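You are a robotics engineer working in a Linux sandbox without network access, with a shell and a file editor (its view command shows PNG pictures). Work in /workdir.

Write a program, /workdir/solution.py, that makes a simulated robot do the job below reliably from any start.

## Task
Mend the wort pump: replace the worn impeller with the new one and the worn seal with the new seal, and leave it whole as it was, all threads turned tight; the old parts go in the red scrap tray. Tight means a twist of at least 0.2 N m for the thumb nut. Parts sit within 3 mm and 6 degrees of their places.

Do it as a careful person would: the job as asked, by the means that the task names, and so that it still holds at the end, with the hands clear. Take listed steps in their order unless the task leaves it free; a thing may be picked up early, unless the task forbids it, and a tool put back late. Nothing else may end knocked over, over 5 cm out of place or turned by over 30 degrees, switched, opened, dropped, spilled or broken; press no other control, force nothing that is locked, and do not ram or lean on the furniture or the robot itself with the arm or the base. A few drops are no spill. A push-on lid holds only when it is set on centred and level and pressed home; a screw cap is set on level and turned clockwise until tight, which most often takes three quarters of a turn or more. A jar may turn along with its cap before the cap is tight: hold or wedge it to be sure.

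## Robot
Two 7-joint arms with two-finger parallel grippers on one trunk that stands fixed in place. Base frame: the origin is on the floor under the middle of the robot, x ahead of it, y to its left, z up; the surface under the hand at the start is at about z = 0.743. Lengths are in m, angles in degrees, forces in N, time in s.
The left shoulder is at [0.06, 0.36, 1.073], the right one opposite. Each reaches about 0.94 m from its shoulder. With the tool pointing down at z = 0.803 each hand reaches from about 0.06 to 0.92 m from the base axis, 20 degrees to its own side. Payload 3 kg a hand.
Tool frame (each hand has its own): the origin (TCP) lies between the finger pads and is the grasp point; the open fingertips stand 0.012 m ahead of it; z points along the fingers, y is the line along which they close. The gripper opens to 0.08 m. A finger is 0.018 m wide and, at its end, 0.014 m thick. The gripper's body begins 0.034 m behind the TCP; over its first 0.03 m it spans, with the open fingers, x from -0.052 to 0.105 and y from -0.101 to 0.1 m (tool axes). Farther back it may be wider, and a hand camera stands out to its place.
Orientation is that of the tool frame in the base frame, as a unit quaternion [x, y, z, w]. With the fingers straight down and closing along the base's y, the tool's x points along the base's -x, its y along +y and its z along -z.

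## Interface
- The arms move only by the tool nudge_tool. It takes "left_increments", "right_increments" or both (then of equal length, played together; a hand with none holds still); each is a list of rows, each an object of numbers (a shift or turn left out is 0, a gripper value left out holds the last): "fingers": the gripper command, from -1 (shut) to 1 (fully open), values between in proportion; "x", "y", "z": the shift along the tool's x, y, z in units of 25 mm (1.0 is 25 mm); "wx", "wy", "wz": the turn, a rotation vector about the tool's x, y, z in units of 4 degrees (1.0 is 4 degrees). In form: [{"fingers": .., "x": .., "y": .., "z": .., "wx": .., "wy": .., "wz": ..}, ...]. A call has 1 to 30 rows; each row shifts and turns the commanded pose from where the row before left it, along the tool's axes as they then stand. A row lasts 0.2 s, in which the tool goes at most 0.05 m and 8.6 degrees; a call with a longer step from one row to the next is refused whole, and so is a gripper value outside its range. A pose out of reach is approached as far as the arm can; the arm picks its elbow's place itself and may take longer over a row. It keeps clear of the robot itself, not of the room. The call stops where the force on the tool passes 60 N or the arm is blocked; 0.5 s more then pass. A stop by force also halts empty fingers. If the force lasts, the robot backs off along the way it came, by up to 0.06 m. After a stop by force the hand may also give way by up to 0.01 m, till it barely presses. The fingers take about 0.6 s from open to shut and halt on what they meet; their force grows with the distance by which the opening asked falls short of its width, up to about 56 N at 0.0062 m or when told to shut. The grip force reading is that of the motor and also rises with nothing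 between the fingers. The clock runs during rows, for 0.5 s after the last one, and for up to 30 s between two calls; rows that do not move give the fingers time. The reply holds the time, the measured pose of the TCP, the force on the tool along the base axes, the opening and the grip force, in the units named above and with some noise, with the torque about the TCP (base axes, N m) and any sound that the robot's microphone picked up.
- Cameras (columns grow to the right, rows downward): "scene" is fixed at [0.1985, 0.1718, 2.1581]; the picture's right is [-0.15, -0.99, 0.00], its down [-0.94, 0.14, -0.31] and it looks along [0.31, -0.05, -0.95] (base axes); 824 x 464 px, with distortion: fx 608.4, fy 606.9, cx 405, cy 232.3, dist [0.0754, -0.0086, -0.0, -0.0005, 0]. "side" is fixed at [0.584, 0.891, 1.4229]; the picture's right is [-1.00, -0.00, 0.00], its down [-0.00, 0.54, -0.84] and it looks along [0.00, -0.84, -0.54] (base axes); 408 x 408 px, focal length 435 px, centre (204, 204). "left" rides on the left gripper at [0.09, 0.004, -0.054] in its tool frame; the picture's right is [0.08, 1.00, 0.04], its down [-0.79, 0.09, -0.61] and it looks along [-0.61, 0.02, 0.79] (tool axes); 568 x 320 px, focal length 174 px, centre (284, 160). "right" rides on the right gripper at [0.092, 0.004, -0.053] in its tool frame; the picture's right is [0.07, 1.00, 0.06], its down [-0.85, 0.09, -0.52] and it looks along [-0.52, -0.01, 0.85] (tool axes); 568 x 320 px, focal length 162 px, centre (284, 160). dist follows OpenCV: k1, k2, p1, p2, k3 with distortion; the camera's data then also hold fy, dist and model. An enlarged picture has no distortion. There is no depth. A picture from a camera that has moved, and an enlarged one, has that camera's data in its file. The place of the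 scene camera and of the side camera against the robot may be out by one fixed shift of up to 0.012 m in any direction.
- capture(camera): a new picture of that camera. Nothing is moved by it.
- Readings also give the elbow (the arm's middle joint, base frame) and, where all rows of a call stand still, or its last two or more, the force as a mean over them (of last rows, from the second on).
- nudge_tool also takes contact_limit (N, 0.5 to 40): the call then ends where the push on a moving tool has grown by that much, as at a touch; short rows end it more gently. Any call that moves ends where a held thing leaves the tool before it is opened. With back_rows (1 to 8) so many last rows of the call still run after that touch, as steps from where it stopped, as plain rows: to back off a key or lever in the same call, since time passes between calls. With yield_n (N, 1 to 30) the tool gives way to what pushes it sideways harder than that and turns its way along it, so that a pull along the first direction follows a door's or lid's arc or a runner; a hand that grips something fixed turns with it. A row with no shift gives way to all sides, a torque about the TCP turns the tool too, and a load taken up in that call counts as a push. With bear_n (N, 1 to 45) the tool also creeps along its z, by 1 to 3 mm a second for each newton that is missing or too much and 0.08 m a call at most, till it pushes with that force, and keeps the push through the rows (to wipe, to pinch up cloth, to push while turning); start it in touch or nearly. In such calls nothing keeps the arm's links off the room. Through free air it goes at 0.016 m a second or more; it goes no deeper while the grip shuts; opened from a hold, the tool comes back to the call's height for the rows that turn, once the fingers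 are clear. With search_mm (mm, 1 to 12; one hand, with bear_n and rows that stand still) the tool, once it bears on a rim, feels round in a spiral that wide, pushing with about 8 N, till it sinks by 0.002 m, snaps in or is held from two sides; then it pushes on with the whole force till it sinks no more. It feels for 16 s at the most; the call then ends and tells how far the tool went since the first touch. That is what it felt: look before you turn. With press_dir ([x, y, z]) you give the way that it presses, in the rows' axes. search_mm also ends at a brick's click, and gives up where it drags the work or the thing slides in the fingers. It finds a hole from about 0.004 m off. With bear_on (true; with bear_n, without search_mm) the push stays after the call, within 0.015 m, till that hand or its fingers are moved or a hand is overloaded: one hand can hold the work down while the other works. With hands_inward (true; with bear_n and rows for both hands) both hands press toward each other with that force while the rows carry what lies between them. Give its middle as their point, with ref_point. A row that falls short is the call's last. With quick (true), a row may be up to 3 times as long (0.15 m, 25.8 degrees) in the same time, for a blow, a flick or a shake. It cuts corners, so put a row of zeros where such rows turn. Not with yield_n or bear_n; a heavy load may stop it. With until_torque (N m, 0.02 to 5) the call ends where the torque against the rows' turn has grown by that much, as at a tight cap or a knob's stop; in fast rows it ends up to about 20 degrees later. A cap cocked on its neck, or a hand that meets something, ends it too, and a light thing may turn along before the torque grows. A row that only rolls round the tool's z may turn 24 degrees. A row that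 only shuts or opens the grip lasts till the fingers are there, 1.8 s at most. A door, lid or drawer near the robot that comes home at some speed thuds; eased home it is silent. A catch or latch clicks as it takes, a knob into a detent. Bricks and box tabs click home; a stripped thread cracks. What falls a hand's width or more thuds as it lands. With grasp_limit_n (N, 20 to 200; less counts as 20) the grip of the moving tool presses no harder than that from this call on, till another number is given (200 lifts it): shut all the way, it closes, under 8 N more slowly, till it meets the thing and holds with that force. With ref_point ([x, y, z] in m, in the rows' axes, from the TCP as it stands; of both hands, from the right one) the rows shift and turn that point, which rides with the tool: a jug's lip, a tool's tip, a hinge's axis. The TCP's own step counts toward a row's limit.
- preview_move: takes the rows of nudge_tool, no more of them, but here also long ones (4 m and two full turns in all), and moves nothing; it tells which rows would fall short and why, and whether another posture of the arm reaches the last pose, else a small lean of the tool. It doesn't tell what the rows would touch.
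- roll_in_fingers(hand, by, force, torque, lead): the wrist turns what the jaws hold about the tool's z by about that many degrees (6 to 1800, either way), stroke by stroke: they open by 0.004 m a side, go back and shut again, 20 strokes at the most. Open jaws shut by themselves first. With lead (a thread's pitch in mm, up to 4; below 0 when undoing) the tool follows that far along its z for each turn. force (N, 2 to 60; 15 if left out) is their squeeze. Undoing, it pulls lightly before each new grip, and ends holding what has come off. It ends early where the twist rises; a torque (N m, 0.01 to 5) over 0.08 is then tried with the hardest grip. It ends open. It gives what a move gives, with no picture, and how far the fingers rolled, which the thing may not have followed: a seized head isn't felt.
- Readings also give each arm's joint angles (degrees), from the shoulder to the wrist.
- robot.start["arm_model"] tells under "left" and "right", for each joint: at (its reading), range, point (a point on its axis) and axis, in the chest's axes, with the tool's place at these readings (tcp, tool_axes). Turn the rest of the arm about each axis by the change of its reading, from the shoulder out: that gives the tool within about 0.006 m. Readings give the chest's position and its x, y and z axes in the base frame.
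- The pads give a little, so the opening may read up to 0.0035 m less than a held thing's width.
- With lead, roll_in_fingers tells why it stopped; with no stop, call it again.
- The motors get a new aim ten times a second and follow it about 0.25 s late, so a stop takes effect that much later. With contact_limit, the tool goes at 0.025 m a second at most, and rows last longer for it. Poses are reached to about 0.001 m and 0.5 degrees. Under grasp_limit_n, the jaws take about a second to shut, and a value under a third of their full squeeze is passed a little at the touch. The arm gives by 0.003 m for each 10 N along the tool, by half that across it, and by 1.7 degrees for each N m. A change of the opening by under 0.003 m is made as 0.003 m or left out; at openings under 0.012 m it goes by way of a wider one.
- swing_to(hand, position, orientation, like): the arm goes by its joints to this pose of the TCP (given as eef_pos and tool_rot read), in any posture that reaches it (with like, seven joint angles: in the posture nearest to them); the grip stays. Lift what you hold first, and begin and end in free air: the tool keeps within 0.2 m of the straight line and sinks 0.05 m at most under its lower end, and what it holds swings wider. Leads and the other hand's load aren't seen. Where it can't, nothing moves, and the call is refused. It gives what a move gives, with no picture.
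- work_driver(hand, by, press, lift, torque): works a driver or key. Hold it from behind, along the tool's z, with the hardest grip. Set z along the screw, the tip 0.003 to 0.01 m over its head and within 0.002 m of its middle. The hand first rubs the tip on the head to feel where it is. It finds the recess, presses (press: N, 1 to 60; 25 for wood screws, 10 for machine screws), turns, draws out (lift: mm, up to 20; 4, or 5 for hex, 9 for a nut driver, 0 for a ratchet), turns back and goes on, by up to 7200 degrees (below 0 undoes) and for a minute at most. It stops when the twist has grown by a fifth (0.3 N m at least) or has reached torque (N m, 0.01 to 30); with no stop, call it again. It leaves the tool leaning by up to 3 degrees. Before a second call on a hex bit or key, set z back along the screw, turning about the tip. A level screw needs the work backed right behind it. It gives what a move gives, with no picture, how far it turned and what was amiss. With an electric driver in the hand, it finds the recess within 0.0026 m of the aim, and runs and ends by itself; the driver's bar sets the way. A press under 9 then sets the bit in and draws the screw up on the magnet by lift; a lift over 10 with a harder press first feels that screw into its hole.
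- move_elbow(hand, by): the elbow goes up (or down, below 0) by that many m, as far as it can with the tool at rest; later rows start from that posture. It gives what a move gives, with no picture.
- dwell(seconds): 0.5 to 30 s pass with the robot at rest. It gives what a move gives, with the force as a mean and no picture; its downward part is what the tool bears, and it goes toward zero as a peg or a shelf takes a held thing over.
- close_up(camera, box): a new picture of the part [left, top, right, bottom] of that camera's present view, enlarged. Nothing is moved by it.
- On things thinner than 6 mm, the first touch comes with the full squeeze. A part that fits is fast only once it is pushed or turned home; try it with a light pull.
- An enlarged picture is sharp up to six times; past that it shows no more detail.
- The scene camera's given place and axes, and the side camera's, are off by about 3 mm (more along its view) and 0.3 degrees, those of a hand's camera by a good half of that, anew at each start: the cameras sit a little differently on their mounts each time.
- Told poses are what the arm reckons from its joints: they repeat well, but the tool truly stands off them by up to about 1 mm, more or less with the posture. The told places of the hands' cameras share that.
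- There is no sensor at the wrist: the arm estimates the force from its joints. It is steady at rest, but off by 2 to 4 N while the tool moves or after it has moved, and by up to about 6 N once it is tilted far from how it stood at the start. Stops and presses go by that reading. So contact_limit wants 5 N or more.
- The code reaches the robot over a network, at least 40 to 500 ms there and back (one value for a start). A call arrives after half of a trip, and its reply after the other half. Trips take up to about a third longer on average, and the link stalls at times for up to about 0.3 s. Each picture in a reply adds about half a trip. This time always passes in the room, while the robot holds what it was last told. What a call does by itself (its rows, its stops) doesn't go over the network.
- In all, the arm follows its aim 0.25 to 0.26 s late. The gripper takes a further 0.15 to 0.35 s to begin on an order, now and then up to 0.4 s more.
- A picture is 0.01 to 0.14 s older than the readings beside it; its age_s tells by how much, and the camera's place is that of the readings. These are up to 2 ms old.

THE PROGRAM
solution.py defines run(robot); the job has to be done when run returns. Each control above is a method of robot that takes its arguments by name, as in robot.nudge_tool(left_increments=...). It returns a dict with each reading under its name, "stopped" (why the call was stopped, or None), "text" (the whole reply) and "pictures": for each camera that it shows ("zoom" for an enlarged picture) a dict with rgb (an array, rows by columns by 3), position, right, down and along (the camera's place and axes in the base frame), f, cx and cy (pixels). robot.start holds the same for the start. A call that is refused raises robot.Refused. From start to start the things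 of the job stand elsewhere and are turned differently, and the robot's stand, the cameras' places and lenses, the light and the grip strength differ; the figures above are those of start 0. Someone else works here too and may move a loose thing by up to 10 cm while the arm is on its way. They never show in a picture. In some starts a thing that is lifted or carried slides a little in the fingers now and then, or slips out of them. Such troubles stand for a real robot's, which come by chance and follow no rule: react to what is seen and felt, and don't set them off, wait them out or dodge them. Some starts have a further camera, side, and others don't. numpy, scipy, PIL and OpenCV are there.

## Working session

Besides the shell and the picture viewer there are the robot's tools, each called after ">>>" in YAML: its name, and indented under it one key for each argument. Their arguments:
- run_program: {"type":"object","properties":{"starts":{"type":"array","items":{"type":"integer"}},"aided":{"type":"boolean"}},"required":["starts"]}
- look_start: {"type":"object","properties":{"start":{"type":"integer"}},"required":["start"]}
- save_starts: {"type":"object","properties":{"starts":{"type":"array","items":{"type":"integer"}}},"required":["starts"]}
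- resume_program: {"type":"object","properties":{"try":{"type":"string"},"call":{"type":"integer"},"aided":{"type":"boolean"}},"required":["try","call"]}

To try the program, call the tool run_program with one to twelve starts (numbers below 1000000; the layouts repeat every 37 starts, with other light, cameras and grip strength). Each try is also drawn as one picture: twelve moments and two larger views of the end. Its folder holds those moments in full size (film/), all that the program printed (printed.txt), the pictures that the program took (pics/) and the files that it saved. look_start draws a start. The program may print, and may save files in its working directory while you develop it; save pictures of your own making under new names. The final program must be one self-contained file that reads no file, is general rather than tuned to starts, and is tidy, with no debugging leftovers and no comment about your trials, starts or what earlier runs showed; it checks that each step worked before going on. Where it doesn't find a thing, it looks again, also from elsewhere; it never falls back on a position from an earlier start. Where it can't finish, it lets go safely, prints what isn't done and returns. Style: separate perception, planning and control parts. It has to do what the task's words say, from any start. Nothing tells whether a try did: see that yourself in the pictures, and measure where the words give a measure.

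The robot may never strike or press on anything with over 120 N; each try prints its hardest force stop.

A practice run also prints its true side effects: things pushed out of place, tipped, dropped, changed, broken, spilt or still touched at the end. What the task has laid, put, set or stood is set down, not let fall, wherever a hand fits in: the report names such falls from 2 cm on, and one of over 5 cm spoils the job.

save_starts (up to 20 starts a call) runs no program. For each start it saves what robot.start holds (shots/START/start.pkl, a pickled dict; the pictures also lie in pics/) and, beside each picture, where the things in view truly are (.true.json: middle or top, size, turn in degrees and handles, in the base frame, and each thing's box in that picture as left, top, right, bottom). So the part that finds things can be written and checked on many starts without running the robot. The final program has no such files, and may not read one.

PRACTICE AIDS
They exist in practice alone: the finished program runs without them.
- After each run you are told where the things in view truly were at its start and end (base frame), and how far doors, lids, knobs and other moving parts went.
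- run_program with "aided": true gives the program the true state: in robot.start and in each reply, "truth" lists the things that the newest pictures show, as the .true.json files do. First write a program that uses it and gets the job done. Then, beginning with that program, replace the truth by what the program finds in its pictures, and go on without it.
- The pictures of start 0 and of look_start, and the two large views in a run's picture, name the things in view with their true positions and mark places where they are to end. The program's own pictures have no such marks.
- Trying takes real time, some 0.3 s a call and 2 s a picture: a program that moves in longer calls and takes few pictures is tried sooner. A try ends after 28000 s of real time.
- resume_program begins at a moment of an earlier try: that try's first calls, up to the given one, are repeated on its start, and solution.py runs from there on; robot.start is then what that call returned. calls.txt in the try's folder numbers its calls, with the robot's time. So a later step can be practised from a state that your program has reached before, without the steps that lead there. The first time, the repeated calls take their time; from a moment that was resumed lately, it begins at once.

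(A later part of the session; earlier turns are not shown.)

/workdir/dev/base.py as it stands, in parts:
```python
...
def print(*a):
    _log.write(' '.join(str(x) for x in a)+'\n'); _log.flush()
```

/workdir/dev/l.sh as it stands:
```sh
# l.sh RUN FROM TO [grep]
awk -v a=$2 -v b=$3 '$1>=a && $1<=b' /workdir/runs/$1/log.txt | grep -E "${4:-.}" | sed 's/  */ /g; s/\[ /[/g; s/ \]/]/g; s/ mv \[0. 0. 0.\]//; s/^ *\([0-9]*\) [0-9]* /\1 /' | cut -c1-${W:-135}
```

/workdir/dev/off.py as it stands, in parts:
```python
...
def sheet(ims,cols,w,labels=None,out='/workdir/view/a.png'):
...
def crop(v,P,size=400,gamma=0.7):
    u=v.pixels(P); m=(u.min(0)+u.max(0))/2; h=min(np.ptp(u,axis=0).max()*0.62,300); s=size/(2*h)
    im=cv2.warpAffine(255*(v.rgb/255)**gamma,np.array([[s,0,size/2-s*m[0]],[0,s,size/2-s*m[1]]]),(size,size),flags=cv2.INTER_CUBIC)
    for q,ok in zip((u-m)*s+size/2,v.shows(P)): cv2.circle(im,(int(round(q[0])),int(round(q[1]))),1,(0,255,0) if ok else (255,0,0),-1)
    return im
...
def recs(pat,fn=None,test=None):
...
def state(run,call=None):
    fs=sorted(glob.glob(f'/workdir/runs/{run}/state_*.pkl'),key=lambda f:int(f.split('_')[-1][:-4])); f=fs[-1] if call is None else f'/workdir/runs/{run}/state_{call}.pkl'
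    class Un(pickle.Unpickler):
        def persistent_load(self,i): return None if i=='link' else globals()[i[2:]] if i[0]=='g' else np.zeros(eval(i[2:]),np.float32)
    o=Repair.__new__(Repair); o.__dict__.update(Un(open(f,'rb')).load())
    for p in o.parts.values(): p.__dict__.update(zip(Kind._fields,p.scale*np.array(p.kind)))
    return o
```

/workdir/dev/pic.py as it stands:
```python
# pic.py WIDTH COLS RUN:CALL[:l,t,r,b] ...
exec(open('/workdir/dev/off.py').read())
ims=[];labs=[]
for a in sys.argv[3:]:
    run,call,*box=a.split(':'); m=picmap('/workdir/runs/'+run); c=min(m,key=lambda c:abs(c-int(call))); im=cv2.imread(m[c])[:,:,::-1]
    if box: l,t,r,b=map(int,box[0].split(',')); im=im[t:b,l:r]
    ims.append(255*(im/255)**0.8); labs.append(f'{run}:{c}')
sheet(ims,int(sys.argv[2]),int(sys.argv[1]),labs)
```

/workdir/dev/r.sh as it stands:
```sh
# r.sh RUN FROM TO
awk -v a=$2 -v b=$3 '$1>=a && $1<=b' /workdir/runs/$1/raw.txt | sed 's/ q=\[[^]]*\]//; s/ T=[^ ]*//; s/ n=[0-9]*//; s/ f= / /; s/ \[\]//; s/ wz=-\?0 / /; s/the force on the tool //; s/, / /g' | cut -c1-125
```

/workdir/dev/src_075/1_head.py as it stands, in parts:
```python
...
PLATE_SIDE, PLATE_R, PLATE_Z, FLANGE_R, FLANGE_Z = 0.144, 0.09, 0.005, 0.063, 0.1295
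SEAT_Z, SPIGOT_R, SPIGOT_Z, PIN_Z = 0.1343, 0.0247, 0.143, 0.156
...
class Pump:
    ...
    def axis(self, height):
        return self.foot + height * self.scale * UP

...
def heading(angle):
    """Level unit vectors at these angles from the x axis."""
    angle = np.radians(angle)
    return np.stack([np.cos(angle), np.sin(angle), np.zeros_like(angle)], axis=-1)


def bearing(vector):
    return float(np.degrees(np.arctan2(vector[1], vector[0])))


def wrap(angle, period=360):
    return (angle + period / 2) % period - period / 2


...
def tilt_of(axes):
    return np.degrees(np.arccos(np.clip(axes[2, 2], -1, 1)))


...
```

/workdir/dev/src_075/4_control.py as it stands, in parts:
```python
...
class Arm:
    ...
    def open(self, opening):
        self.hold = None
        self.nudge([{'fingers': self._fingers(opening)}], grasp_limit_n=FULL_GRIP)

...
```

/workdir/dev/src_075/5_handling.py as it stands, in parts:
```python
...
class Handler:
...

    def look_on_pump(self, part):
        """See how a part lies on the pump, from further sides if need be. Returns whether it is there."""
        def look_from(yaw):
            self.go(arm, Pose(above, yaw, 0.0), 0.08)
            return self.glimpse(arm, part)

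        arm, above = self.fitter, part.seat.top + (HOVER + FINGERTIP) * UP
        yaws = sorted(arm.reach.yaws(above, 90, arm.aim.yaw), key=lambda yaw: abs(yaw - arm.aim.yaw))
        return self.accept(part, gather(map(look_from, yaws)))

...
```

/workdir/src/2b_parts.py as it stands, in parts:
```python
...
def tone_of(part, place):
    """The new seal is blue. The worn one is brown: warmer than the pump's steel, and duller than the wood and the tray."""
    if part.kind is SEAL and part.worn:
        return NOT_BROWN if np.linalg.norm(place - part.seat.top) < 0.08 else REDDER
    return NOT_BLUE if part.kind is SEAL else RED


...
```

View /workdir/view/a.png

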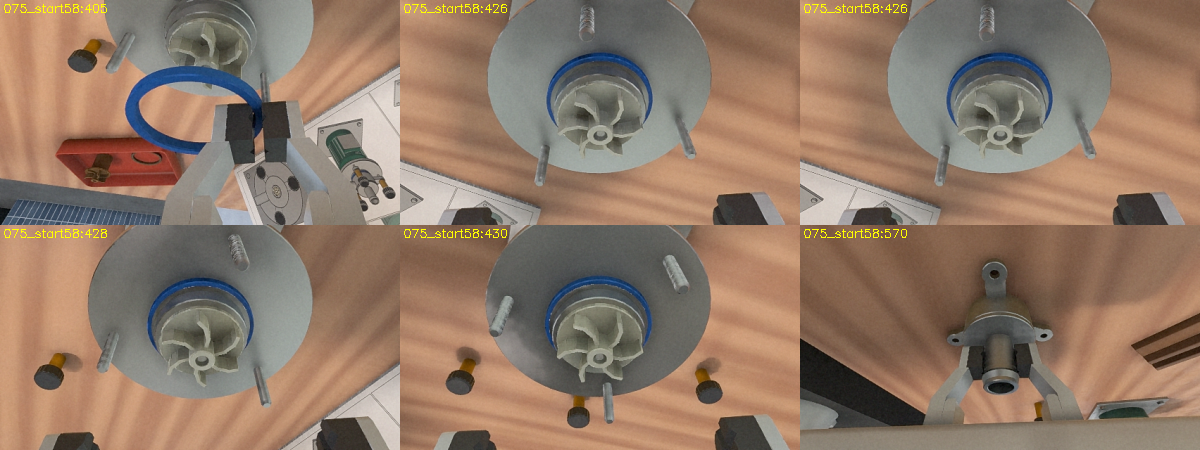

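```bash
cd /workdir && sh dev/r.sh 075_start58 406 425; echo; sh dev/r.sh 075_start58 573 578; grep -h "look_on_pump" runs/07[345]*/log.txt | grep "new seal" | sed 's/  */ /g' | awk '{$2="";print}' | cut -c1-150 | sed 's/\[[^]]*\] tilt/tilt/; s/ mv \[[^]]*\]//; s/new seal//; s/look_on_pump//' | head -90; python3 dev/pic.py 600 2 075_start58:412 075_start58:426
```

```text
406 l dz=12.8 p=[0.6976 0.2017 0.9084] F=[1.1 -0.4 -0.9] w=0.0039 
407 l dz=13.0 [7] p=[0.6974 0.2019 0.8948] F=[-1.4 -1.0 0.2] w=0.0039 
408 l dz=-0.5 p=[0.6974 0.2018 0.8959] F=[-1.2 -0.3 1.2] w=0.0039 
409 l dz=0.0 f=-0.7 [200] p=[0.6976 0.2017 0.8958] F=[0.2 -1.4 -0.9] w=0.0119 
410 l dz=-60.0 p=[0.6979 0.2024 0.9552] F=[-0.7 0.7 -0.8] w=0.0119 
411 l dz=17.9 f=1.0 p=[0.6763 0.189 0.9381] F=[-2.5 0.2 0.0] w=0.0799 
413 l dz=30.2 wz=27 f=0.281 p=[0.6766 0.1893 0.9077] F=[-0.6 -0.2 -2.2] w=0.051 
414 l dz=30.1 [7] p=[0.6768 0.1893 0.8785] F=[0.2 0.3 3.3] w=0.0511 
415 l dz=3.0 p=[0.6769 0.1891 0.8771] F=[-1.4 1.4 4.7] w=0.0511 
416 l dz=3.0 p=[0.677 0.1891 0.877] F=[-4.4 2.4 11.2] w=0.0511 
417 l dz=-36.0 p=[0.6761 0.1889 0.9068] F=[-0.3 -1.5 -2.3] w=0.051 
418 l dz=-10.0 p=[0.6756 0.189 0.917] F=[-0.2 -1.5 -1.5] w=0.051 
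419 l dz=10.0 wz=-112 f=0.281 p=[0.6767 0.1888 0.9072] F=[-1.0 0.6 1.1] w=0.051 
420 l dz=30.1 [7] p=[0.6768 0.1887 0.8772] F=[0.3 0.8 3.8] w=0.051 
421 l dz=3.0 p=[0.6768 0.1887 0.8772] F=[-1.8 1.2 8.7] w=0.051 
422 l dz=3.0 p=[0.6768 0.1887 0.8771] F=[-4.3 2.0 14.2] w=0.051 
423 l dz=-36.0 p=[0.6762 0.1891 0.906] F=[-0.3 -0.8 -1.6] w=0.051 
424 l dz=-30.0 p=[0.6765 0.1892 0.9364] F=[-0.5 -1.8 -1.2] w=0.051 
425 l dz=-0.6 f=1.0 p=[0.6765 0.189 0.9367] F=[-1.4 0.5 -0.5] w=0.0799 

574 l dz=45.1 p=[0.677 0.1894 0.9386] F=[-1.2 -0.8 -1.5] w=0.0216 
575 l dz=29.2 [7] p=[0.6763 0.1898 0.9301] F=[0.5 -2.0 -1.7] w=0.0216  changed by as much as was asked; the c
576 l dz=3.0 p=[0.6763 0.1899 0.93] F=[-5.0 0.7 3.4] w=0.0216 
577 l dz=0.0 [20 5 [0.004199887456609328 0.0015332287859206822 0.9999900050274718]] p=[0.6763 0.1907 0.9077] F=[-3.6 -0.5 0.6
578 l dz=-60.0 p=[0.676 0.1912 0.9682] F=[-1.5 -1.7 -4.2] w=0.0216 
432  accept True  tilt 5/5 ERR [-0.3 -0.3 -0.2]  0.75
455  accept True  tilt 1/1 ERR [-0.8 -0.4 0.4]  0.76
473  accept True  tilt 1/0 ERR [-0.8 -0.6 0.4]  0.53
413  accept True  tilt 8/8 ERR [ 0.1 1. -0.1]  0.72
423  accept True  tilt 1/1 ERR [ 0.3 0.4 -1.2]  0.72
441  accept True  tilt 1/0 ERR [ 0.4 0.7 -1. ]  0.54
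556  accept True  tilt 17/17 ERR [-0.4 -2.9 0.5]  0.82
564  accept True  tilt 8/8 ERR [-0.7 -2.7 0.9]  0.82
570  accept True  tilt 4/4 ERR [ 0.7 -2.8 -0.5]  0.76
590  accept True  tilt 2/0 ERR [-0.3 -3. 0.9]  0.54
447  accept True  tilt 7/6 ERR [ 0.8 -0.1 -1. ]  0.77
453  accept True  tilt 3/4 ERR [-0.3 -1.1 -0. ]  0.76
473  accept True  tilt 2/0 ERR [-0.6 -1.3 -0.2]  0.60
486  accept True  tilt 2/2 ERR [-0.3 -0.2 0.7]  0.76
506  accept True  tilt 2/0 ERR [ 0.8 -0.2 0.2]  0.64
524  accept True  tilt 2/0 ERR [ 0.8 -0. 0. ]  0.63
478  accept True  tilt 13/13 ERR [-1.2 0.1 -0.1]  0.74
484  accept True  tilt 2/1 ERR [-1. -0.5 -0.5]  0.76
502  accept True  tilt 1/0 ERR [-0.3 -1. -0.6]  0.52
461  accept True  tilt 12/12 ERR [ 0.6 0.2 -0. ]  0.78
471  accept True  tilt 7/7 ERR [-0. -0.1 -0.6]  0.70
481  accept True  tilt 3/3 ERR [ 0.2 0.3 -0. ]  0.65
502  accept True  tilt 1/0 ERR [-0.2 0.5 -0.7]  0.59
445  accept True  tilt 4/4 ERR [ 0.3 -0.2 0.6]  0.76
463  accept True  tilt 1/0 ERR [0.4 0.5 1.3]  0.62
389  accept True  tilt 13/12 ERR [ 0.5 -0.4 -0.1]  0.89
397  accept True  tilt 5/5 ERR [ 0.3 -0.3 0.5]  0.76
415  accept True  tilt 2/0 ERR [ 0.2 -0.2 -0.2]  0.51
321  accept True  tilt 1/1 ERR [-0.7 0.6 0.2]  0.75
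341  accept True  tilt 2/0 ERR [-0.4 0.6 0.6]  0.61
337  accept True  tilt 10/10 ERR [ 0.3 -0.3 -0.6]  0.76
345  accept True  tilt 3/3 ERR [ 0.1 -0.8 0.3]  0.77
363  accept True  tilt 2/0 ERR [ 0.1 -0.2 -0.4]  0.59
404  accept True  tilt 5/5 ERR [ 0.2 -0.5 -0.6]  0.76
422  accept True  tilt 2/0 ERR [ 0.7 0.8 -0.8]  0.56
439  accept True  tilt 7/7 ERR [ 0.3 0.3 -0.1]  0.75
449  accept True  tilt 7/7 ERR [ 0.4 0.4 -0.2]  0.78
455  accept True  tilt 6/7 ERR [ 0.7 0.3 -0.8]  0.75
461  accept True  tilt 5/5 ERR [ 0.8 0.4 -1. ]  0.75
487  accept True  tilt 1/0 ERR [-0.6 0.5 -0.1]  0.65
505  accept True  tilt 1/0 ERR [-0.7 0.5 -0.5]  0.62
533  accept True  tilt 8/8 ERR [-0.3 -0.8 -0.2]  0.87
539  accept True  tilt 8/8 ERR [-0.2 -0.3 -0.9]  0.81
545  accept True  tilt 6/6 ERR [-0.1 -0.5 -0.8]  0.81
551  accept True  tilt 7/6 ERR [ 0.4 -0.7 -1.2]  0.78
557  accept True  tilt 5/6 ERR [-0.3 -0.4 -0.7]  0.81
563  accept True  tilt 5/5 ERR [ 0.1 -1.1 -0.5]  0.76
569  accept True  tilt 5/5 ERR [-0.5 -0.8 0. ]  0.80
589  accept True  tilt 1/0 ERR [-0.3 -0.1 0. ]  0.64
410  accept True  tilt 1/1 ERR [ 0.3 -0.4 0.2]  0.76
428  accept True  tilt 1/0 ERR [ 0.1 -0.1 -0.7]  0.59
432  accept True  tilt 11/12 ERR [ 0.2 -0.2 0.3]  0.75
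442  accept True  tilt 4/5 ERR [ 0.6 0.2 -1. ]  0.68
460  accept True  tilt 1/0 ERR [0.3 0.2 0.4]  0.60
351  accept True  tilt 6/6 ERR [-0.9 -0.8 -0.8]  0.76
359  accept True  tilt 5/4 ERR [-0.5 -1.2 -0.6]  0.76
377  accept True  tilt 1/0 ERR [-0.9 -0.7 -0.4]  0.59
437  accept True  tilt 11/11 ERR [ 0.1 0.1 -0.1]  0.76
447  accept True  tilt 2/1 ERR [-0.8 0.1 -0.4]  0.77
465  accept True  tilt 1/0 ERR [ 0.1 -0.5 -0.5]  0.53
358  accept True  tilt 10/11 ERR [0.1 0.5 0.6]  0.78
368  accept True  tilt 5/5 ERR [ 0. 0.4 -0.4]  0.77
378  accept True  tilt 1/1 ERR [-0.2 -0.4 -0.7]  0.75
397  accept True  tilt 2/0 ERR [ 0.5 -0.2 -0.6]  0.57
376  accept True  tilt 5/5 ERR [-0.2 -1.3 0.2]  0.85
396  accept True  tilt 1/0 ERR [-0.6 -0.3 -0.2]  0.64
390  accept True  tilt 7/7 ERR [ 0. -0.1 -0.1]  0.76
396  accept True  tilt 4/5 ERR [-0.2 0.1 0.1]  0.75
415  accept True  tilt 1/0 ERR [-0.5 -0.3 0.2]  0.60
373  accept True  tilt 9/10 ERR [-0.5 -1.6 -1.3]  0.78
383  accept True  tilt 2/2 ERR [-0.6 -1.4 -1.3]  0.75
401  accept True  tilt 1/0 ERR [-0.9 -0.8 -0.4]  0.53
412  accept True  tilt 4/4 ERR [ 0.4 0.6 -0.8]  0.78
430  accept False  tilt 4/0 ERR [-0.6 -0.4 10.2]  0.00
359  accept True  tilt 12/11 ERR [ 0. -0.3 -0.4]  0.81
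369  accept True  tilt 4/4 ERR [-0.3 0.3 -0.3]  0.62
387  accept True  tilt 2/0 ERR [-0.2 0.3 -0.1]  0.58
358  accept True  tilt 13/12 ERR [ 0.2 -0.4 -0.8]  0.77
368  accept True  tilt 1/1 ERR [0.1 0.2 0.2]  0.76
386  accept True  tilt 1/0 ERR [-0.6 0.7 0.4]  0.55
422  accept True  tilt 16/0 ERR [ -90.6 -218.3 133.7]  0.85
433  accept True  tilt 14/0 ERR [ -92.3 -219.3 133.6]  0.74
443  accept True  tilt 15/0 ERR [ -92.1 -219.1 133.8]  0.73
454  accept True  tilt 15/0 ERR [ -92.3 -219. 133.9]  0.74
465  accept True  tilt 14/0 ERR [ -93.1 -219.4 133.7]  0.74
475  accept True  tilt 14/0 ERR [ -92.9 -219.3 133.4]  0.72
485  accept True  tilt 14/0 ERR [ -93. -219.3 133.7]  0.73
495  accept True  tilt 15/0 ERR [ -92.1 -219.4 133.9]  0.72
506  accept True  tilt 14/0 ERR [ -93.1 -219.5 133.5]  0.72
516  accept True  tilt 15/0 ERR [ -92.2 -219.1 133.8]  0.73
```

View /workdir/view/a.png

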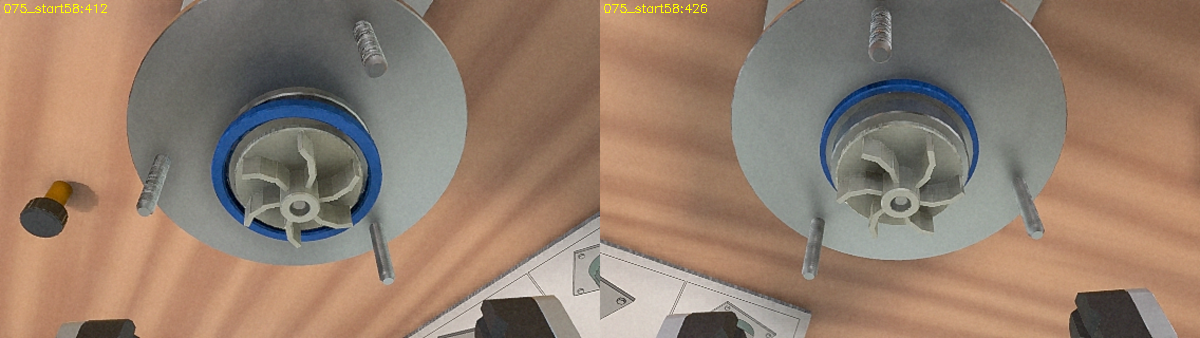

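```bash
cd /workdir && awk '$1>=413 && $1<=425' runs/075_start58/calls.txt | cut -c1-220; cat > solution.py <<'E'
def run(robot):
    def st(tag, r):
        c = robot.capture(camera='left')
        t = [x for x in c['truth'] if x['name'] == 'new seal']
        print(tag, r['left_eef_pos'], r['left_ft_force'], [(x['centre'], x.get('foot_top_z'), x.get('tilt')) for x in t], r['text'][-120:] if 'heard' in r['text'] else '')
    st('start', robot.start)
    st('dwell', robot.dwell(seconds=1))
    for i in range(3):
        st('up', robot.nudge_tool(left_increments=[{'z': -0.36}]))
    st('dwell', robot.dwell(seconds=3))
E
grep -n "heard" runs/075_start5[678]/log.txt | cut -c1-150 | head
```

```text
413 800.6 s nudge_tool
414 804.8 s nudge_tool
415 805.9 s nudge_tool
416 807.1 s nudge_tool
417 808.6 s nudge_tool
418 809.6 s nudge_tool
419 813.4 s nudge_tool
420 817.5 s nudge_tool
421 818.6 s nudge_tool
422 819.8 s nudge_tool
423 821.4 s nudge_tool
424 822.3 s nudge_tool
425 824.0 s nudge_tool
```

>>> resume_program:
  try: "075_start58"
  call: 422
  aided: true

```text
start 58: the program ran to its end; ended at 854 s after 11 calls; force stops 1, the hardest at 60 N; side effects: the hand isn't clear of pump seal; picture: runs/076_start58/film.png
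truly, at the start (base frame, m): new impeller middle [0.903, 0.298, 0.755], turned 14.0 degrees; new seal middle [0.651, 0.441, 0.753], turned 41.0 degrees; pump cover middle [0.676, 0.183, 0.896], turned -87.0 degrees; thumb nut middle [0.72, 0.17, 0.893], turned -136.0 degrees; thumb nut middle [0.673, 0.236, 0.893], turned 98.0 degrees; thumb nut middle [0.633, 0.166, 0.892], turned 133.0 degrees; scrap tray top [0.659, -0.255, 0.739], turned -63.0 degrees; seal rest middle [0.651, 0.441, 0.743], turned -47.0 degrees
truly, at the end (base frame, m): new impeller middle [0.903, 0.298, 0.755], turned 14.0 degrees; new seal middle [0.676, 0.185, 0.874], turned 5.0 degrees; pump cover middle [0.456, 0.495, 0.766], turned -87.0 degrees; thumb nut middle [0.575, 0.019, 0.754], turned 119.0 degrees; thumb nut middle [0.499, 0.274, 0.754], turned -75.0 degrees; thumb nut middle [0.486, 0.14, 0.754], turned -123.0 degrees; worn impeller middle [0.62, -0.269, 0.759], turned -117.0 degrees; worn seal middle [0.678, 0.183, 0.868], turned -86.0 degrees; scrap tray top [0.659, -0.255, 0.739], turned -63.0 degrees; seal rest middle [0.651, 0.441, 0.743], turned -47.0 degrees; leaflet middle [1.005, -0.024, 0.873], turned -101.0 degrees
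start [0.6766, 0.1888, 0.8864] [-1.4, 0.1, -0.6] [([0.676, 0.185, 0.874], [0.861, 0.886], 18)] 
dwell [0.6766, 0.1888, 0.8865] [-1.6, 0.2, -0.6] [([0.676, 0.185, 0.874], [0.861, 0.886], 18)] 
up [0.6768, 0.1891, 0.8948] [-0.7, 0.2, -0.4] [([0.676, 0.185, 0.874], [0.861, 0.886], 18)] 
up [0.6763, 0.1889, 0.9039] [-0.8, 0.5, -0.4] [([0.676, 0.185, 0.874], [0.861, 0.886], 18)] 
up [0.6761, 0.1891, 0.9135] [-1.0, -1.3, -0.3] [([0.676, 0.185, 0.874], [0.861, 0.886], 18)] 
dwell [0.6762, 0.189, 0.9134] [-1.0, -1.5, -0.1] [([0.676, 0.185, 0.874], [0.861, 0.886], 18)]
```

```bash
cd /workdir && sh dev/l.sh 075_start62 325 446 | cut -c1-130| head -40; sh dev/r.sh 075_start62 423 432; python3 dev/pic.py 400 3 075_start62:415 075_start62:422 075_start62:429 075_start62:431 075_start62:433 075_start62:930
```

```text
330 accept True new impeller [0.869 0.382 0.773] tilt 0/0 ERR [-1.3 -0.1 -0.] dy -0.3 mv [0.9 1.9 0.] confirm 0.81
334 gauge l y-44 l12 w47.4 new impeller [0.869 0.382 0.773] tilt 0/0 ERR [-1. 0.2 -0.] dy -0.3 sup 0.79
334 grasp True l y-44 l12 w47.4 new impeller [0.869 0.382 0.773] tilt 0/0 ERR [-1. 0.2 -0.] dy -0.3 
335 TEXT heard: thud
335 TROUBLE the new impeller slipped out of the fingers
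343 accept True new impeller [0.878 0.384 0.772] tilt 78/0 ERR [7.8 1.5 -1.4] dy -21.7 mv [29.1 11. -146.2] search 0.97
343 ===== fit the new impeller
346 accept True new impeller [0.879 0.388 0.772] tilt 78/0 ERR [8.7 5.6 -1.4] dy -22.1 mv [1. 4. 0.] confirm 0.92
350 gauge l y-66 l26 w49.8 new impeller [0.878 0.387 0.772] tilt 78/0 ERR [8.3 5.4 -1.4] dy -22.1 sup 0.88
350 grasp True l y-66 l26 w49.8 new impeller [0.878 0.387 0.772] tilt 78/0 ERR [8.3 5.4 -1.4] dy -22.1 
355 gauge l y24 l26 w49.8 new impeller [0.554 0.134 0.833] tilt 79/0 ERR [-316.3 -247.7 60.3] dy 13.4 mv [0.9 0.4 -0.9] sup 0.80
362 accept True new impeller [0.556 0.135 0.772] tilt 78/0 ERR [-313.9 -247.2 -1.4] dy 6.9 mv [-5.2 21. -19.4] confirm 0.86
364 accept True new impeller [0.556 0.137 0.772] tilt 78/0 ERR [-314.2 -244.6 -1.4] dy 23.0 mv [0.2 2.8 0.] confirm 0.85
369 gauge l y-68 l12 w46.5 new impeller [0.555 0.137 0.772] tilt 78/0 ERR [-314.6 -244.8 -1.4] dy 23.0 mv [0.1 0. 0.] sup 0.65
369 grasp True l y-68 l12 w46.5 new impeller [0.555 0.137 0.772] tilt 78/0 ERR [-314.6 -244.8 -1.4] dy 23.0 
373 gauge l y-23 l-62 w46.5 new impeller [0.546 0.155 0.835] tilt 3/0 ERR [-324.1 -227.3 61.7] dy -25.6 sup 0.64
380 accept True new impeller [0.547 0.155 0.773] tilt 0/0 ERR [-323. -227.3 -0.] dy -29.3 mv [-1. 1.1 0.] confirm 0.93
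383 accept True new impeller [0.547 0.155 0.773] tilt 0/0 ERR [-323.1 -226.7 -0.] dy -29.3 mv [-1.1 1.7 0.] confirm 0.83
387 gauge l y-73 l0 w47.4 new impeller [0.548 0.154 0.773] tilt 0/0 ERR [-321.7 -228.3 -0.] dy -29.3 sup 0.63
387 grasp True l y-73 l0 w47.4 new impeller [0.548 0.154 0.773] tilt 0/0 ERR [-321.7 -228.3 -0.] dy -29.3 
390 gauge l y-37 l0 w47.4 new impeller [0.714 0.266 0.964] tilt 0/0 ERR [-156.5 -115.6 191.1] dy 7.0 sup 0.69
393 enter l y-37 l0 w47.4 new impeller [0.714 0.266 0.895] tilt 0/0 ERR [-155.8 -116.1 121.6] dy 7.0 
402 press_home True z 0.2 
402 ===== fit the new seal
406 accept True new seal [0.804 0.486 0.769] tilt 0/0 ERR [-2.2 0.3 -0.4] mv [-2.8 -1.5 8.] confirm 0.99
410 gauge l y-30 l0 w4.2 new seal [0.802 0.487 0.769] tilt 0/0 ERR [-3.6 1.2 0.2] mv [-1.3 1. 0.6] sup 0.93
410 grasp True l y-30 l0 w4.2 new seal [0.802 0.487 0.769] tilt 0/0 ERR [-3.6 1.2 0.2] 
413 gauge l y-50 l0 w4.2 new seal [0.713 0.265 0.942] tilt 1/0 ERR [-92.7 -221. 173.2] mv [0.3 -0.6 -0.7] sup 0.92
422 accept True new seal [0.715 0.268 0.903] tilt 16/0 ERR [-90.6 -218.3 133.7] mv [3. 1.9 3.] look_on_pump 0.85
426 right_seal new seal [0.715 0.268 0.903] tilt 16/0 ERR [-90.6 -218.3 133.7] 
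433 accept True new seal [0.714 0.267 0.903] tilt 14/0 ERR [-92.3 -219.3 133.6] mv [-1.8 -1. -0.1] look_on_pump 0.74
436 right_seal new seal [0.714 0.267 0.903] tilt 14/0 ERR [-92.3 -219.3 133.6] 
443 accept True new seal [0.714 0.267 0.903] tilt 15/0 ERR [-92.1 -219.1 133.8] mv [0.3 0.2 0.2] look_on_pump 0.73
423 l dz=29.1 wz=-105 f=0.898 p=[0.7157 0.2679 0.9413] F=[0.2 -1.4 3.6] w=0.0759 
424 l dz=35.0 [7] p=[0.716 0.2683 0.9055] F=[1.0 -0.9 1.7] w=0.0759 
425 l dz=-7.7 p=[0.7118 0.2646 0.9138] F=[-0.9 0.0 -0.1] w=0.0759 
426 l dz=0.0 p=[0.713 0.2651 0.9138] F=[-1.6 -0.2 0.2] w=0.0759 
427 l dz=-56.5 p=[0.7128 0.2655 0.9707] F=[-0.1 -0.3 -1.4] w=0.0759 
428 l dz=0.0 f=1.0 p=[0.7127 0.2657 0.9705] F=[-0.5 -0.2 -1.2] w=0.0801 
430 l dz=0.0 wz=90 f=1.0 p=[0.7126 0.2659 0.9703] F=[-0.1 -2.1 0.4] w=0.0801 
432 l dz=-0.0 wz=-180 f=1.0 p=[0.713 0.2658 0.9703] F=[-0.3 -1.9 0.5] w=0.0801 
```

View /workdir/view/a.png

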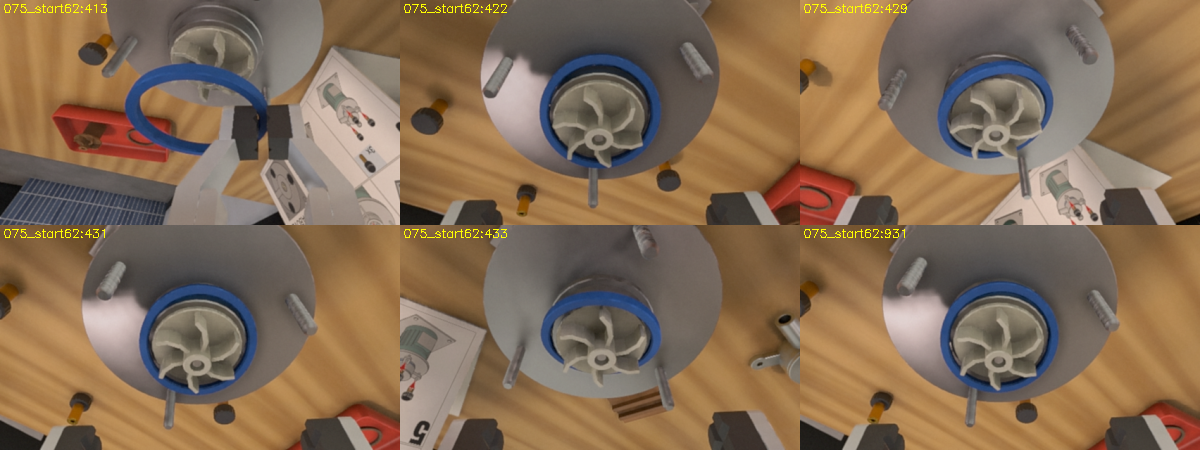

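```bash
cd /workdir && cat > dev/t_sp.py <<'E'
exec(open('/workdir/dev/off.py').read())
ims=[];labs=[]
for run,call in (('075_start62',413),('075_start58',405),('075_start62',433),('075_start58',426),('075_start57',401),('075_start62',431)):
    o=state(run); pump=o.bench.pump; k=pump.scale
    r=next(recs(run,None,lambda r:r['call']==call)); v=r['args'][0]; t=bearing(v.place-pump.foot)
    P=np.vstack([pump.axis(z)+k*rad*heading(t+np.array([-75,-60,-10,0,60,75])) for z,rad in ((FLANGE_Z,SPIGOT_R),(SEAT_Z,SPIGOT_R),(SPIGOT_Z,SPIGOT_R))])
    ims.append(crop(v,P,400)); labs.append(f'{run}:{call}')
    if r['fn']=='find_ring': s=r['out'][0]; print(run,call,k,(s.top-pump.axis(SEAT_Z+0.005)),tilt_of(s.axes),wrap(bearing(s.axes[:,2])-pump.outlet),s.support)
sheet(ims,3,400,labs)
E
python3 dev/t_sp.py
```

```text
075_start62 433 1.065597667638483 [0.0016 0.0004 0.0067] 13.581662326098083 118.90245721278256 0.6535585830306789
075_start58 426 0.9319727891156466 [-0.0019 -0.0011 -0.0007] 30.577551881609985 -66.58088965969627 0.3443472728151135
075_start57 401 0.9353741496598644 [-0.0004 -0.0012  0.0001] 1.473269425646805 117.68305035558586 0.5296978715836215
075_start62 431 1.065597667638483 [0.0018 0.0013 0.0069] 15.270850772521502 118.4343027953654 0.7312775330396476
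```

View /workdir/view/a.png

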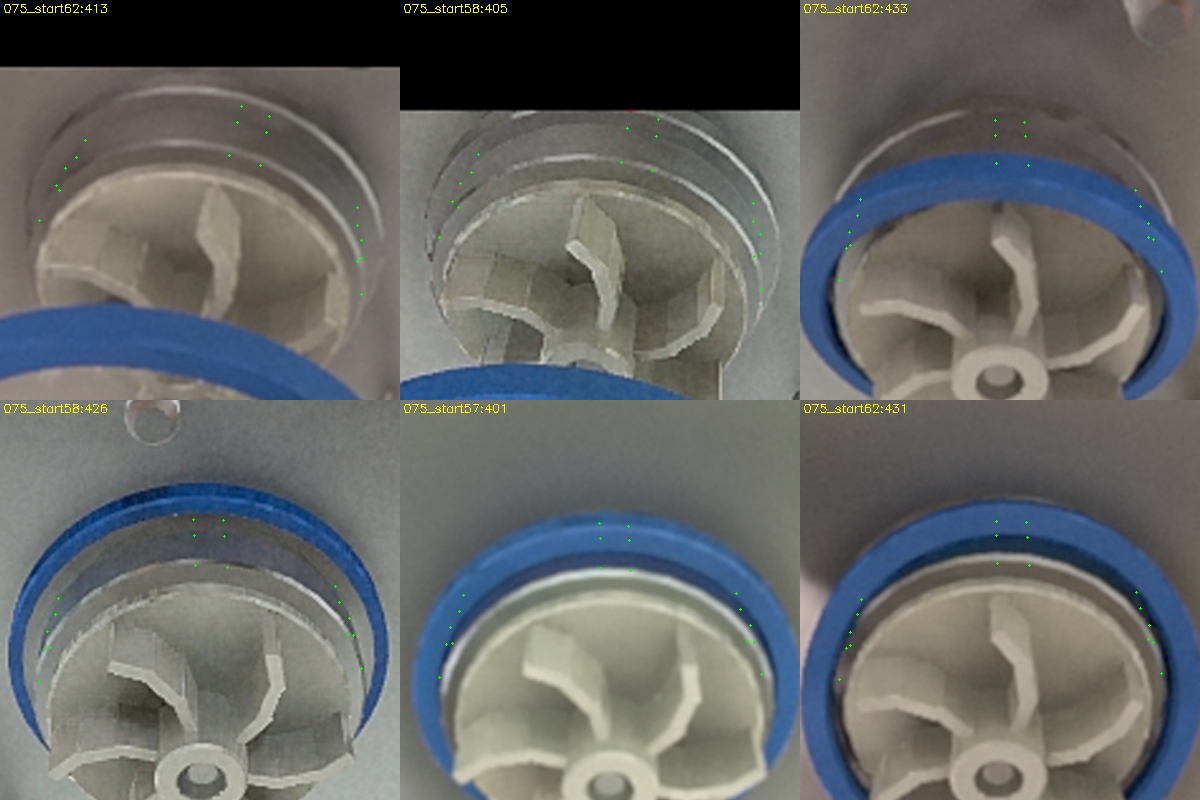

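```bash
cd /workdir && sh dev/l.sh 075_start57 270 310 | cut -c1-150; sh dev/r.sh 075_start57 290 301; cat dev/harness.py | head -120
```

```text
272 lift_seal worn seal [0.659 0.164 0.868] tilt 0/21 ERR [-1.4 5.5 -5.4] 
278 accept True worn seal [0.659 0.158 0.872] tilt 21/21 ERR [-0.7 -1.4 -0.5] mv [0.9 -7.7 4.8] look_on_pump 0.81
282 shove_seal worn seal [0.659 0.158 0.872] tilt 21/20 ERR [-6.7 9.6 -0.5] 
285 accept True worn seal [0.666 0.147 0.871] tilt 19/20 ERR [-0.2 -1.2 -1.8] mv [6.6 -10.6 -1.3] look_on_pump 0.88
291 gauge l y-111 l0 w4.8 worn seal [0.666 0.147 0.874] tilt 15/15 ERR [-0.9 -1.2 -1.2] mv [0.2 0.1 2.7] sup 0.71
291 grasp True l y-111 l0 w4.8 worn seal [0.666 0.147 0.874] tilt 15/15 ERR [-0.9 -1.2 -1.2] 
294 !SLID worn seal [2.1 25.5 12.2] [0.6 25.7 12.4] tilt 15 8
295 gauge l y-111 l12 w4.7 worn seal [0.394 0.29 0.806] tilt 8/8 ERR [-0.2 -1. -0.5] mv [0.3 -1. 0.5] sup 0.95
298 !SLID worn seal [0.6 25.7 12.4] [0.7 26.1 9.8] tilt 8 2
298 TEXT stopped in row 12 (left hand): the force on the tool passed its limit at 60 N (the readings are from after the stop); the comm
302 accept True worn seal [0.394 0.291 0.742] tilt 0/0 ERR [-1.2 -0.7 -0.1] mv [-0.1 0.5 0.] confirm 0.97
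308 accept True worn seal [0.395 0.292 0.742] tilt 0/0 ERR [-0.3 -0.2 -0.1] mv [0.8 0.5 0.] confirm 0.99
290 l dz=0.0 f=-1.0 [200] p=[0.6424 0.1552 0.8872] F=[-2.1 3.4 -0.4] w=0.0048 
292 l dz=-40.0 [7] p=[0.6425 0.155 0.9267] F=[0.6 1.9 -0.8] w=0.0047 
293 l dz=-10.0 p=[0.6424 0.1552 0.9364] F=[1.6 1.5 -0.3] w=0.0047 
294 l dz=111.3 p=[0.3707 0.302 0.8192] F=[0.6 1.9 -0.9] w=0.0047 
296 l dz=30.1 p=[0.3711 0.3034 0.7887] F=[0.4 2.0 -0.5] w=0.0047 
297 l dz=17.6 [7] p=[0.3711 0.3032 0.7711] F=[0.4 1.2 0.4] w=0.0047 
298 l dz=26.5 [7] p=[0.3711 0.3026 0.7538] F=[-0.4 2.0 0.1] w=0.0045 : passed its limit at 60 N (the reading
299 l dz=0.0 p=[0.3712 0.3025 0.7536] F=[-0.5 2.0 0.5] w=0.0045 
300 l dz=0.0 f=-0.50 [200] p=[0.3711 0.3024 0.7537] F=[0.0 2.4 0.7] w=0.0195 
301 l dz=-58.8 p=[0.3706 0.3026 0.8139] F=[-0.1 2.5 -0.3] w=0.0195 

# ---- development only
import pickle, traceback, time, copy, os, sys
np.set_printoptions(suppress=True, precision=4, linewidth=200)
_log = open('log.txt', 'w'); TRUTH = {}; FRESH = set(); CALLS = [0]; CLOCK = [0]; REP = [None]; DEPTH = [0]; AGE = {}
def log(*a):
    _log.write('%4d %4.0f ' % (CALLS[0], CLOCK[0]) + ' ' * DEPTH[0] + ' '.join(str(x) for x in a) + '\n'); _log.flush()
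mm = lambda v: (np.asarray(v, float) * 1000).round(1)
def tname(part): return 'thumb nut' if part.kind == NUT else 'pump cover' if part.kind == COVER else part.name
def tmid(t):
    c = np.array(t.get('centre', t.get('top')))
    if t['name'] == 'pump cover' and t['tilt'] < 10: c = c - 0.0063 * heading(t['yaw'])
    return c
def true_of(part):
    ts = TRUTH.get(tname(part))
    if not ts or part.top is None: return None
    return min(ts, key=lambda t: np.linalg.norm(tmid(t) - part.middle))
def vs(part):
    t = true_of(part)
    if part.top is None: return part.name + ' nowhere'
    s = f'{part.name} {part.middle.round(3)} tilt {part.tilt:.0f}'
    if t is None: return s
    dy = wrap(part.yaw - t['yaw'] - 23, 60) if part.kind == IMPELLER else wrap(part.yaw - t['yaw']) if part.kind == COVER else 0
    return s + f'/{t["tilt"]} ERR {mm(part.middle - tmid(t))}' + (f' dy {dy:.1f}' if dy else '') + ('' if tname(part) in FRESH else ' (stale)')
T0 = time.time(); CAP = [1600, 45]
INHAND = {}; SUP = ['']
def note(rep):
    tr = rep.get('truth')
    if not tr: return
    if isinstance(tr, dict): tr = tr.get('things', [])
    new = {}
    for t in tr: new.setdefault(t['name'], []).append(t)
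    arms = list(REP[0].hands.arms.values()) if REP[0] else []
    for n, ts in new.items():
        if n in TRUTH and len(ts) <= len(TRUTH[n]):
            for t in ts:
                o = min(TRUTH[n], key=lambda o: np.linalg.norm(tmid(o) - tmid(t)))
                if np.linalg.norm(tmid(o) - tmid(t)) > 0.006 and all(np.linalg.norm(a.pos - tmid(t)) > 0.05 for a in arms): log('!MOVED', n, tmid(o), '->', tmid(t), o['yaw'], t['yaw'], t.get('tilt'))
    TRUTH.update(new); FRESH.clear(); FRESH.update(new)
    for a in arms:
        if a.hold and tname(a.hold.part) in FRESH:
            t = min(TRUTH[tname(a.hold.part)], key=lambda t: np.linalg.norm(tmid(t) - a.pos)); loc = (tmid(t) - a.pos) @ a.axes
            if np.linalg.norm(loc) < 0.06:
                if a.side in INHAND and (np.linalg.norm(loc - INHAND[a.side][0]) > 0.0022 or abs(t['tilt'] - INHAND[a.side][1]) > 2): log('!SLID', t['name'], mm(INHAND[a.side][0]), mm(loc), 'tilt', INHAND[a.side][1], t['tilt']); del INHAND[a.side]
                INHAND.setdefault(a.side, (loc, t['tilt']))
        elif not a.hold: INHAND.pop(a.side, None)
def nut_yaw(p):
    ts = [t for t in TRUTH.get('thumb nut', []) if np.linalg.norm(tmid(t) - p) < 0.04]
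    return 'ny=%.0f ' % ts[0]['yaw'] if ts else ''
_call = Link.call; _raw = open('raw.txt', 'w')
def call(self, name, **k):
    if CALLS[0] - (RESUME[1] if RESUME else 0) > CAP[0] or time.time() - T0 > 60 * CAP[1]: log('TROUBLE cap reached'); raise Missing('cap reached')
    CALLS[0] += 1
    try: rep = _call(self, name, **k)
    except Refusal as e: CALLS[0] -= 1; log('REFUSED', str(e)[:120], str(k)[:100]); raise
    CLOCK[0] = self.readings['clock']; note(rep)
    side = 'left' if 'left_increments' in k else 'right'; r = self.readings
    if name == 'nudge_tool':
        rows = k[side + '_increments']
        _raw.write(f"{CALLS[0]} {side[0]} n={len(rows)} dz={sum(q.get('z', 0) for q in rows) * 25:.1f} wz={sum(q.get('wz', 0) for q in rows) * 4:.0f} f={rows[0].get('fingers', '')!s:.5} {[v for n, v in k.items() if 'incr' not in n]} p={r[side + '_eef_pos']} F={r[side + '_ft_force']} T={r[side + '_torque'][2]} w={r[side + '_width']} q={np.round(r[side + '_joint angles'])[[0, 1, 2, 6]].astype(int)} {nut_yaw(r[side + '_eef_pos'])}{(rep['stopped'] or '')[29:90]}\n"); _raw.flush()
    for l in rep.get('text', '').split('\n'):
        if 'out of reach' in l or 'passed its limit' in l or 'sound' in l.lower() or 'heard' in l.lower() or 'search_mm' in k and ('felt' in l or 'search' in l): log('TEXT', l[:250])
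    return rep
Link.call = call
_cview = Camera._view
def cview(self, picture):
    v = _cview(self, picture); v.call = CALLS[0]; v.cam = self.name; return v
Camera._view = cview
def plain(x):
    if isinstance(x, View):
        d = {k: v for k, v in x.__dict__.items() if k in ('place', 'axes', 'focal', 'centre', 'dist', 'hand', 'call', 'cam')}; d['shape'] = x.rgb.shape; return ('@View', d)
    if isinstance(x, tuple) and hasattr(x, '_fields'): return ('@' + type(x).__name__, [plain(v) for v in x])
    if isinstance(x, (Part, Pump, Bench, Hold, Reach)): return ('@' + type(x).__name__, plain(x.__dict__))
    if isinstance(x, dict): return {k: plain(v) for k, v in x.items()}
    if isinstance(x, (list, tuple)): return type(x)(plain(v) for v in x)
    return x
def record(fn):
    f = globals()[fn]
    def g(*a, **k):
        args = plain(a + tuple(k.values())); t0 = time.process_time(); out = f(*a, **k)
        with open('rec.pkl', 'ab') as h: pickle.dump(dict(fn=fn, args=args, out=plain(out), truth=copy.deepcopy(TRUTH), fresh=set(FRESH), call=CALLS[0]), h)
        if isinstance(out, list) and out and isinstance(out[0], Sighting): SUP[:] = ['sup %.2f' % out[0].support]
        return out
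    globals()[fn] = g
for fn in [n for n in list(globals()) if n.startswith('find_') and n != 'find_part'] + ['measure_pump', 'map_table']: record(fn)
STALL = [0]; _press = Arm.press
def press(self, *a):
    out = _press(self, *a); STALL[0] = self.pos[2]; return out
Arm.press = press
def trace(cls, name):
    f = getattr(cls, name)
    def g(self, *a, **k):
        part = next((x for x in a if isinstance(x, Part)), None) or next((x.hold.part for x in a if isinstance(x, Arm) and x.hold), None)
        arm = next((x for x in a if isinstance(x, Arm)), None); before = part and part.top; DEPTH[0] += 1
        try: out = f(self, *a, **k)
        finally: DEPTH[0] -= 1
        arm = out if isinstance(out, Arm) else arm
        log(name, out if isinstance(out, (bool, np.bool_)) else round(out, 4) if isinstance(out, float) else mm(out) if isinstance(out, np.ndarray) else '', f'{arm.side[0]} y{arm.aim.yaw:.0f} l{arm.aim.lean:.0f} w{arm.width * 1000:.1f}' if arm else '', vs(part) if part else '', 'mv %s' % mm(part.top - before) if name in ('accept', 'gauge') and before is not None else '', 'z %.1f' % (1000 * (STALL[0] - a[0].pos[2])) if name == 'press_home' else '', SUP[0] if name == 'gauge' else sys._getframe(1).f_code.co_name + ' %.2f' % max([s.support for s in a[1]] + [0]) if name == 'accept' else '')
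        return out
    setattr(cls, name, g)
for n in ('accept', 'gauge', 'grasp', 'check_tray', 'feel_height'):
    if hasattr(Handler, n): trace(Handler, n)
for n in ('enter', 'wind_down', 'lift_seal', 'shove_seal', 'feel_gaps', 'right_seal', 'centre_seal', 'press_home'):
    if hasattr(Repair, n): trace(Repair, n)
class Pk(pickle.Pickler):
    def persistent_id(self, o):
        if isinstance(o, Link): return 'link'
        if isinstance(o, type) and globals().get(o.__name__) is o: return 'g:' + o.__name__
        if isinstance(o, Kind): return 'g:' + next(n for n in ('NUT', 'COVER', 'IMPELLER', 'SEAL') if globals()[n] == o)
        if isinstance(o, np.ndarray) and o.ndim > 1 and o.size > 100000: return 'z:' + repr(o.shape)
def save_state(rep):
    with open('state_%d.pkl' % CALLS[0], 'wb') as h: Pk(h).dump(rep.__dict__)
def load_state(path, link):
    class Un(pickle.Unpickler):
        def persistent_load(self, i): return link if i == 'link' else globals()[i[2:]] if i[0] == 'g' else np.zeros(eval(i[2:]), np.float32)
    return Un(open(path, 'rb')).load()
_attempt = attempt
def attempt(action, *a):
    def g(*a):
        try: action(*a)
```

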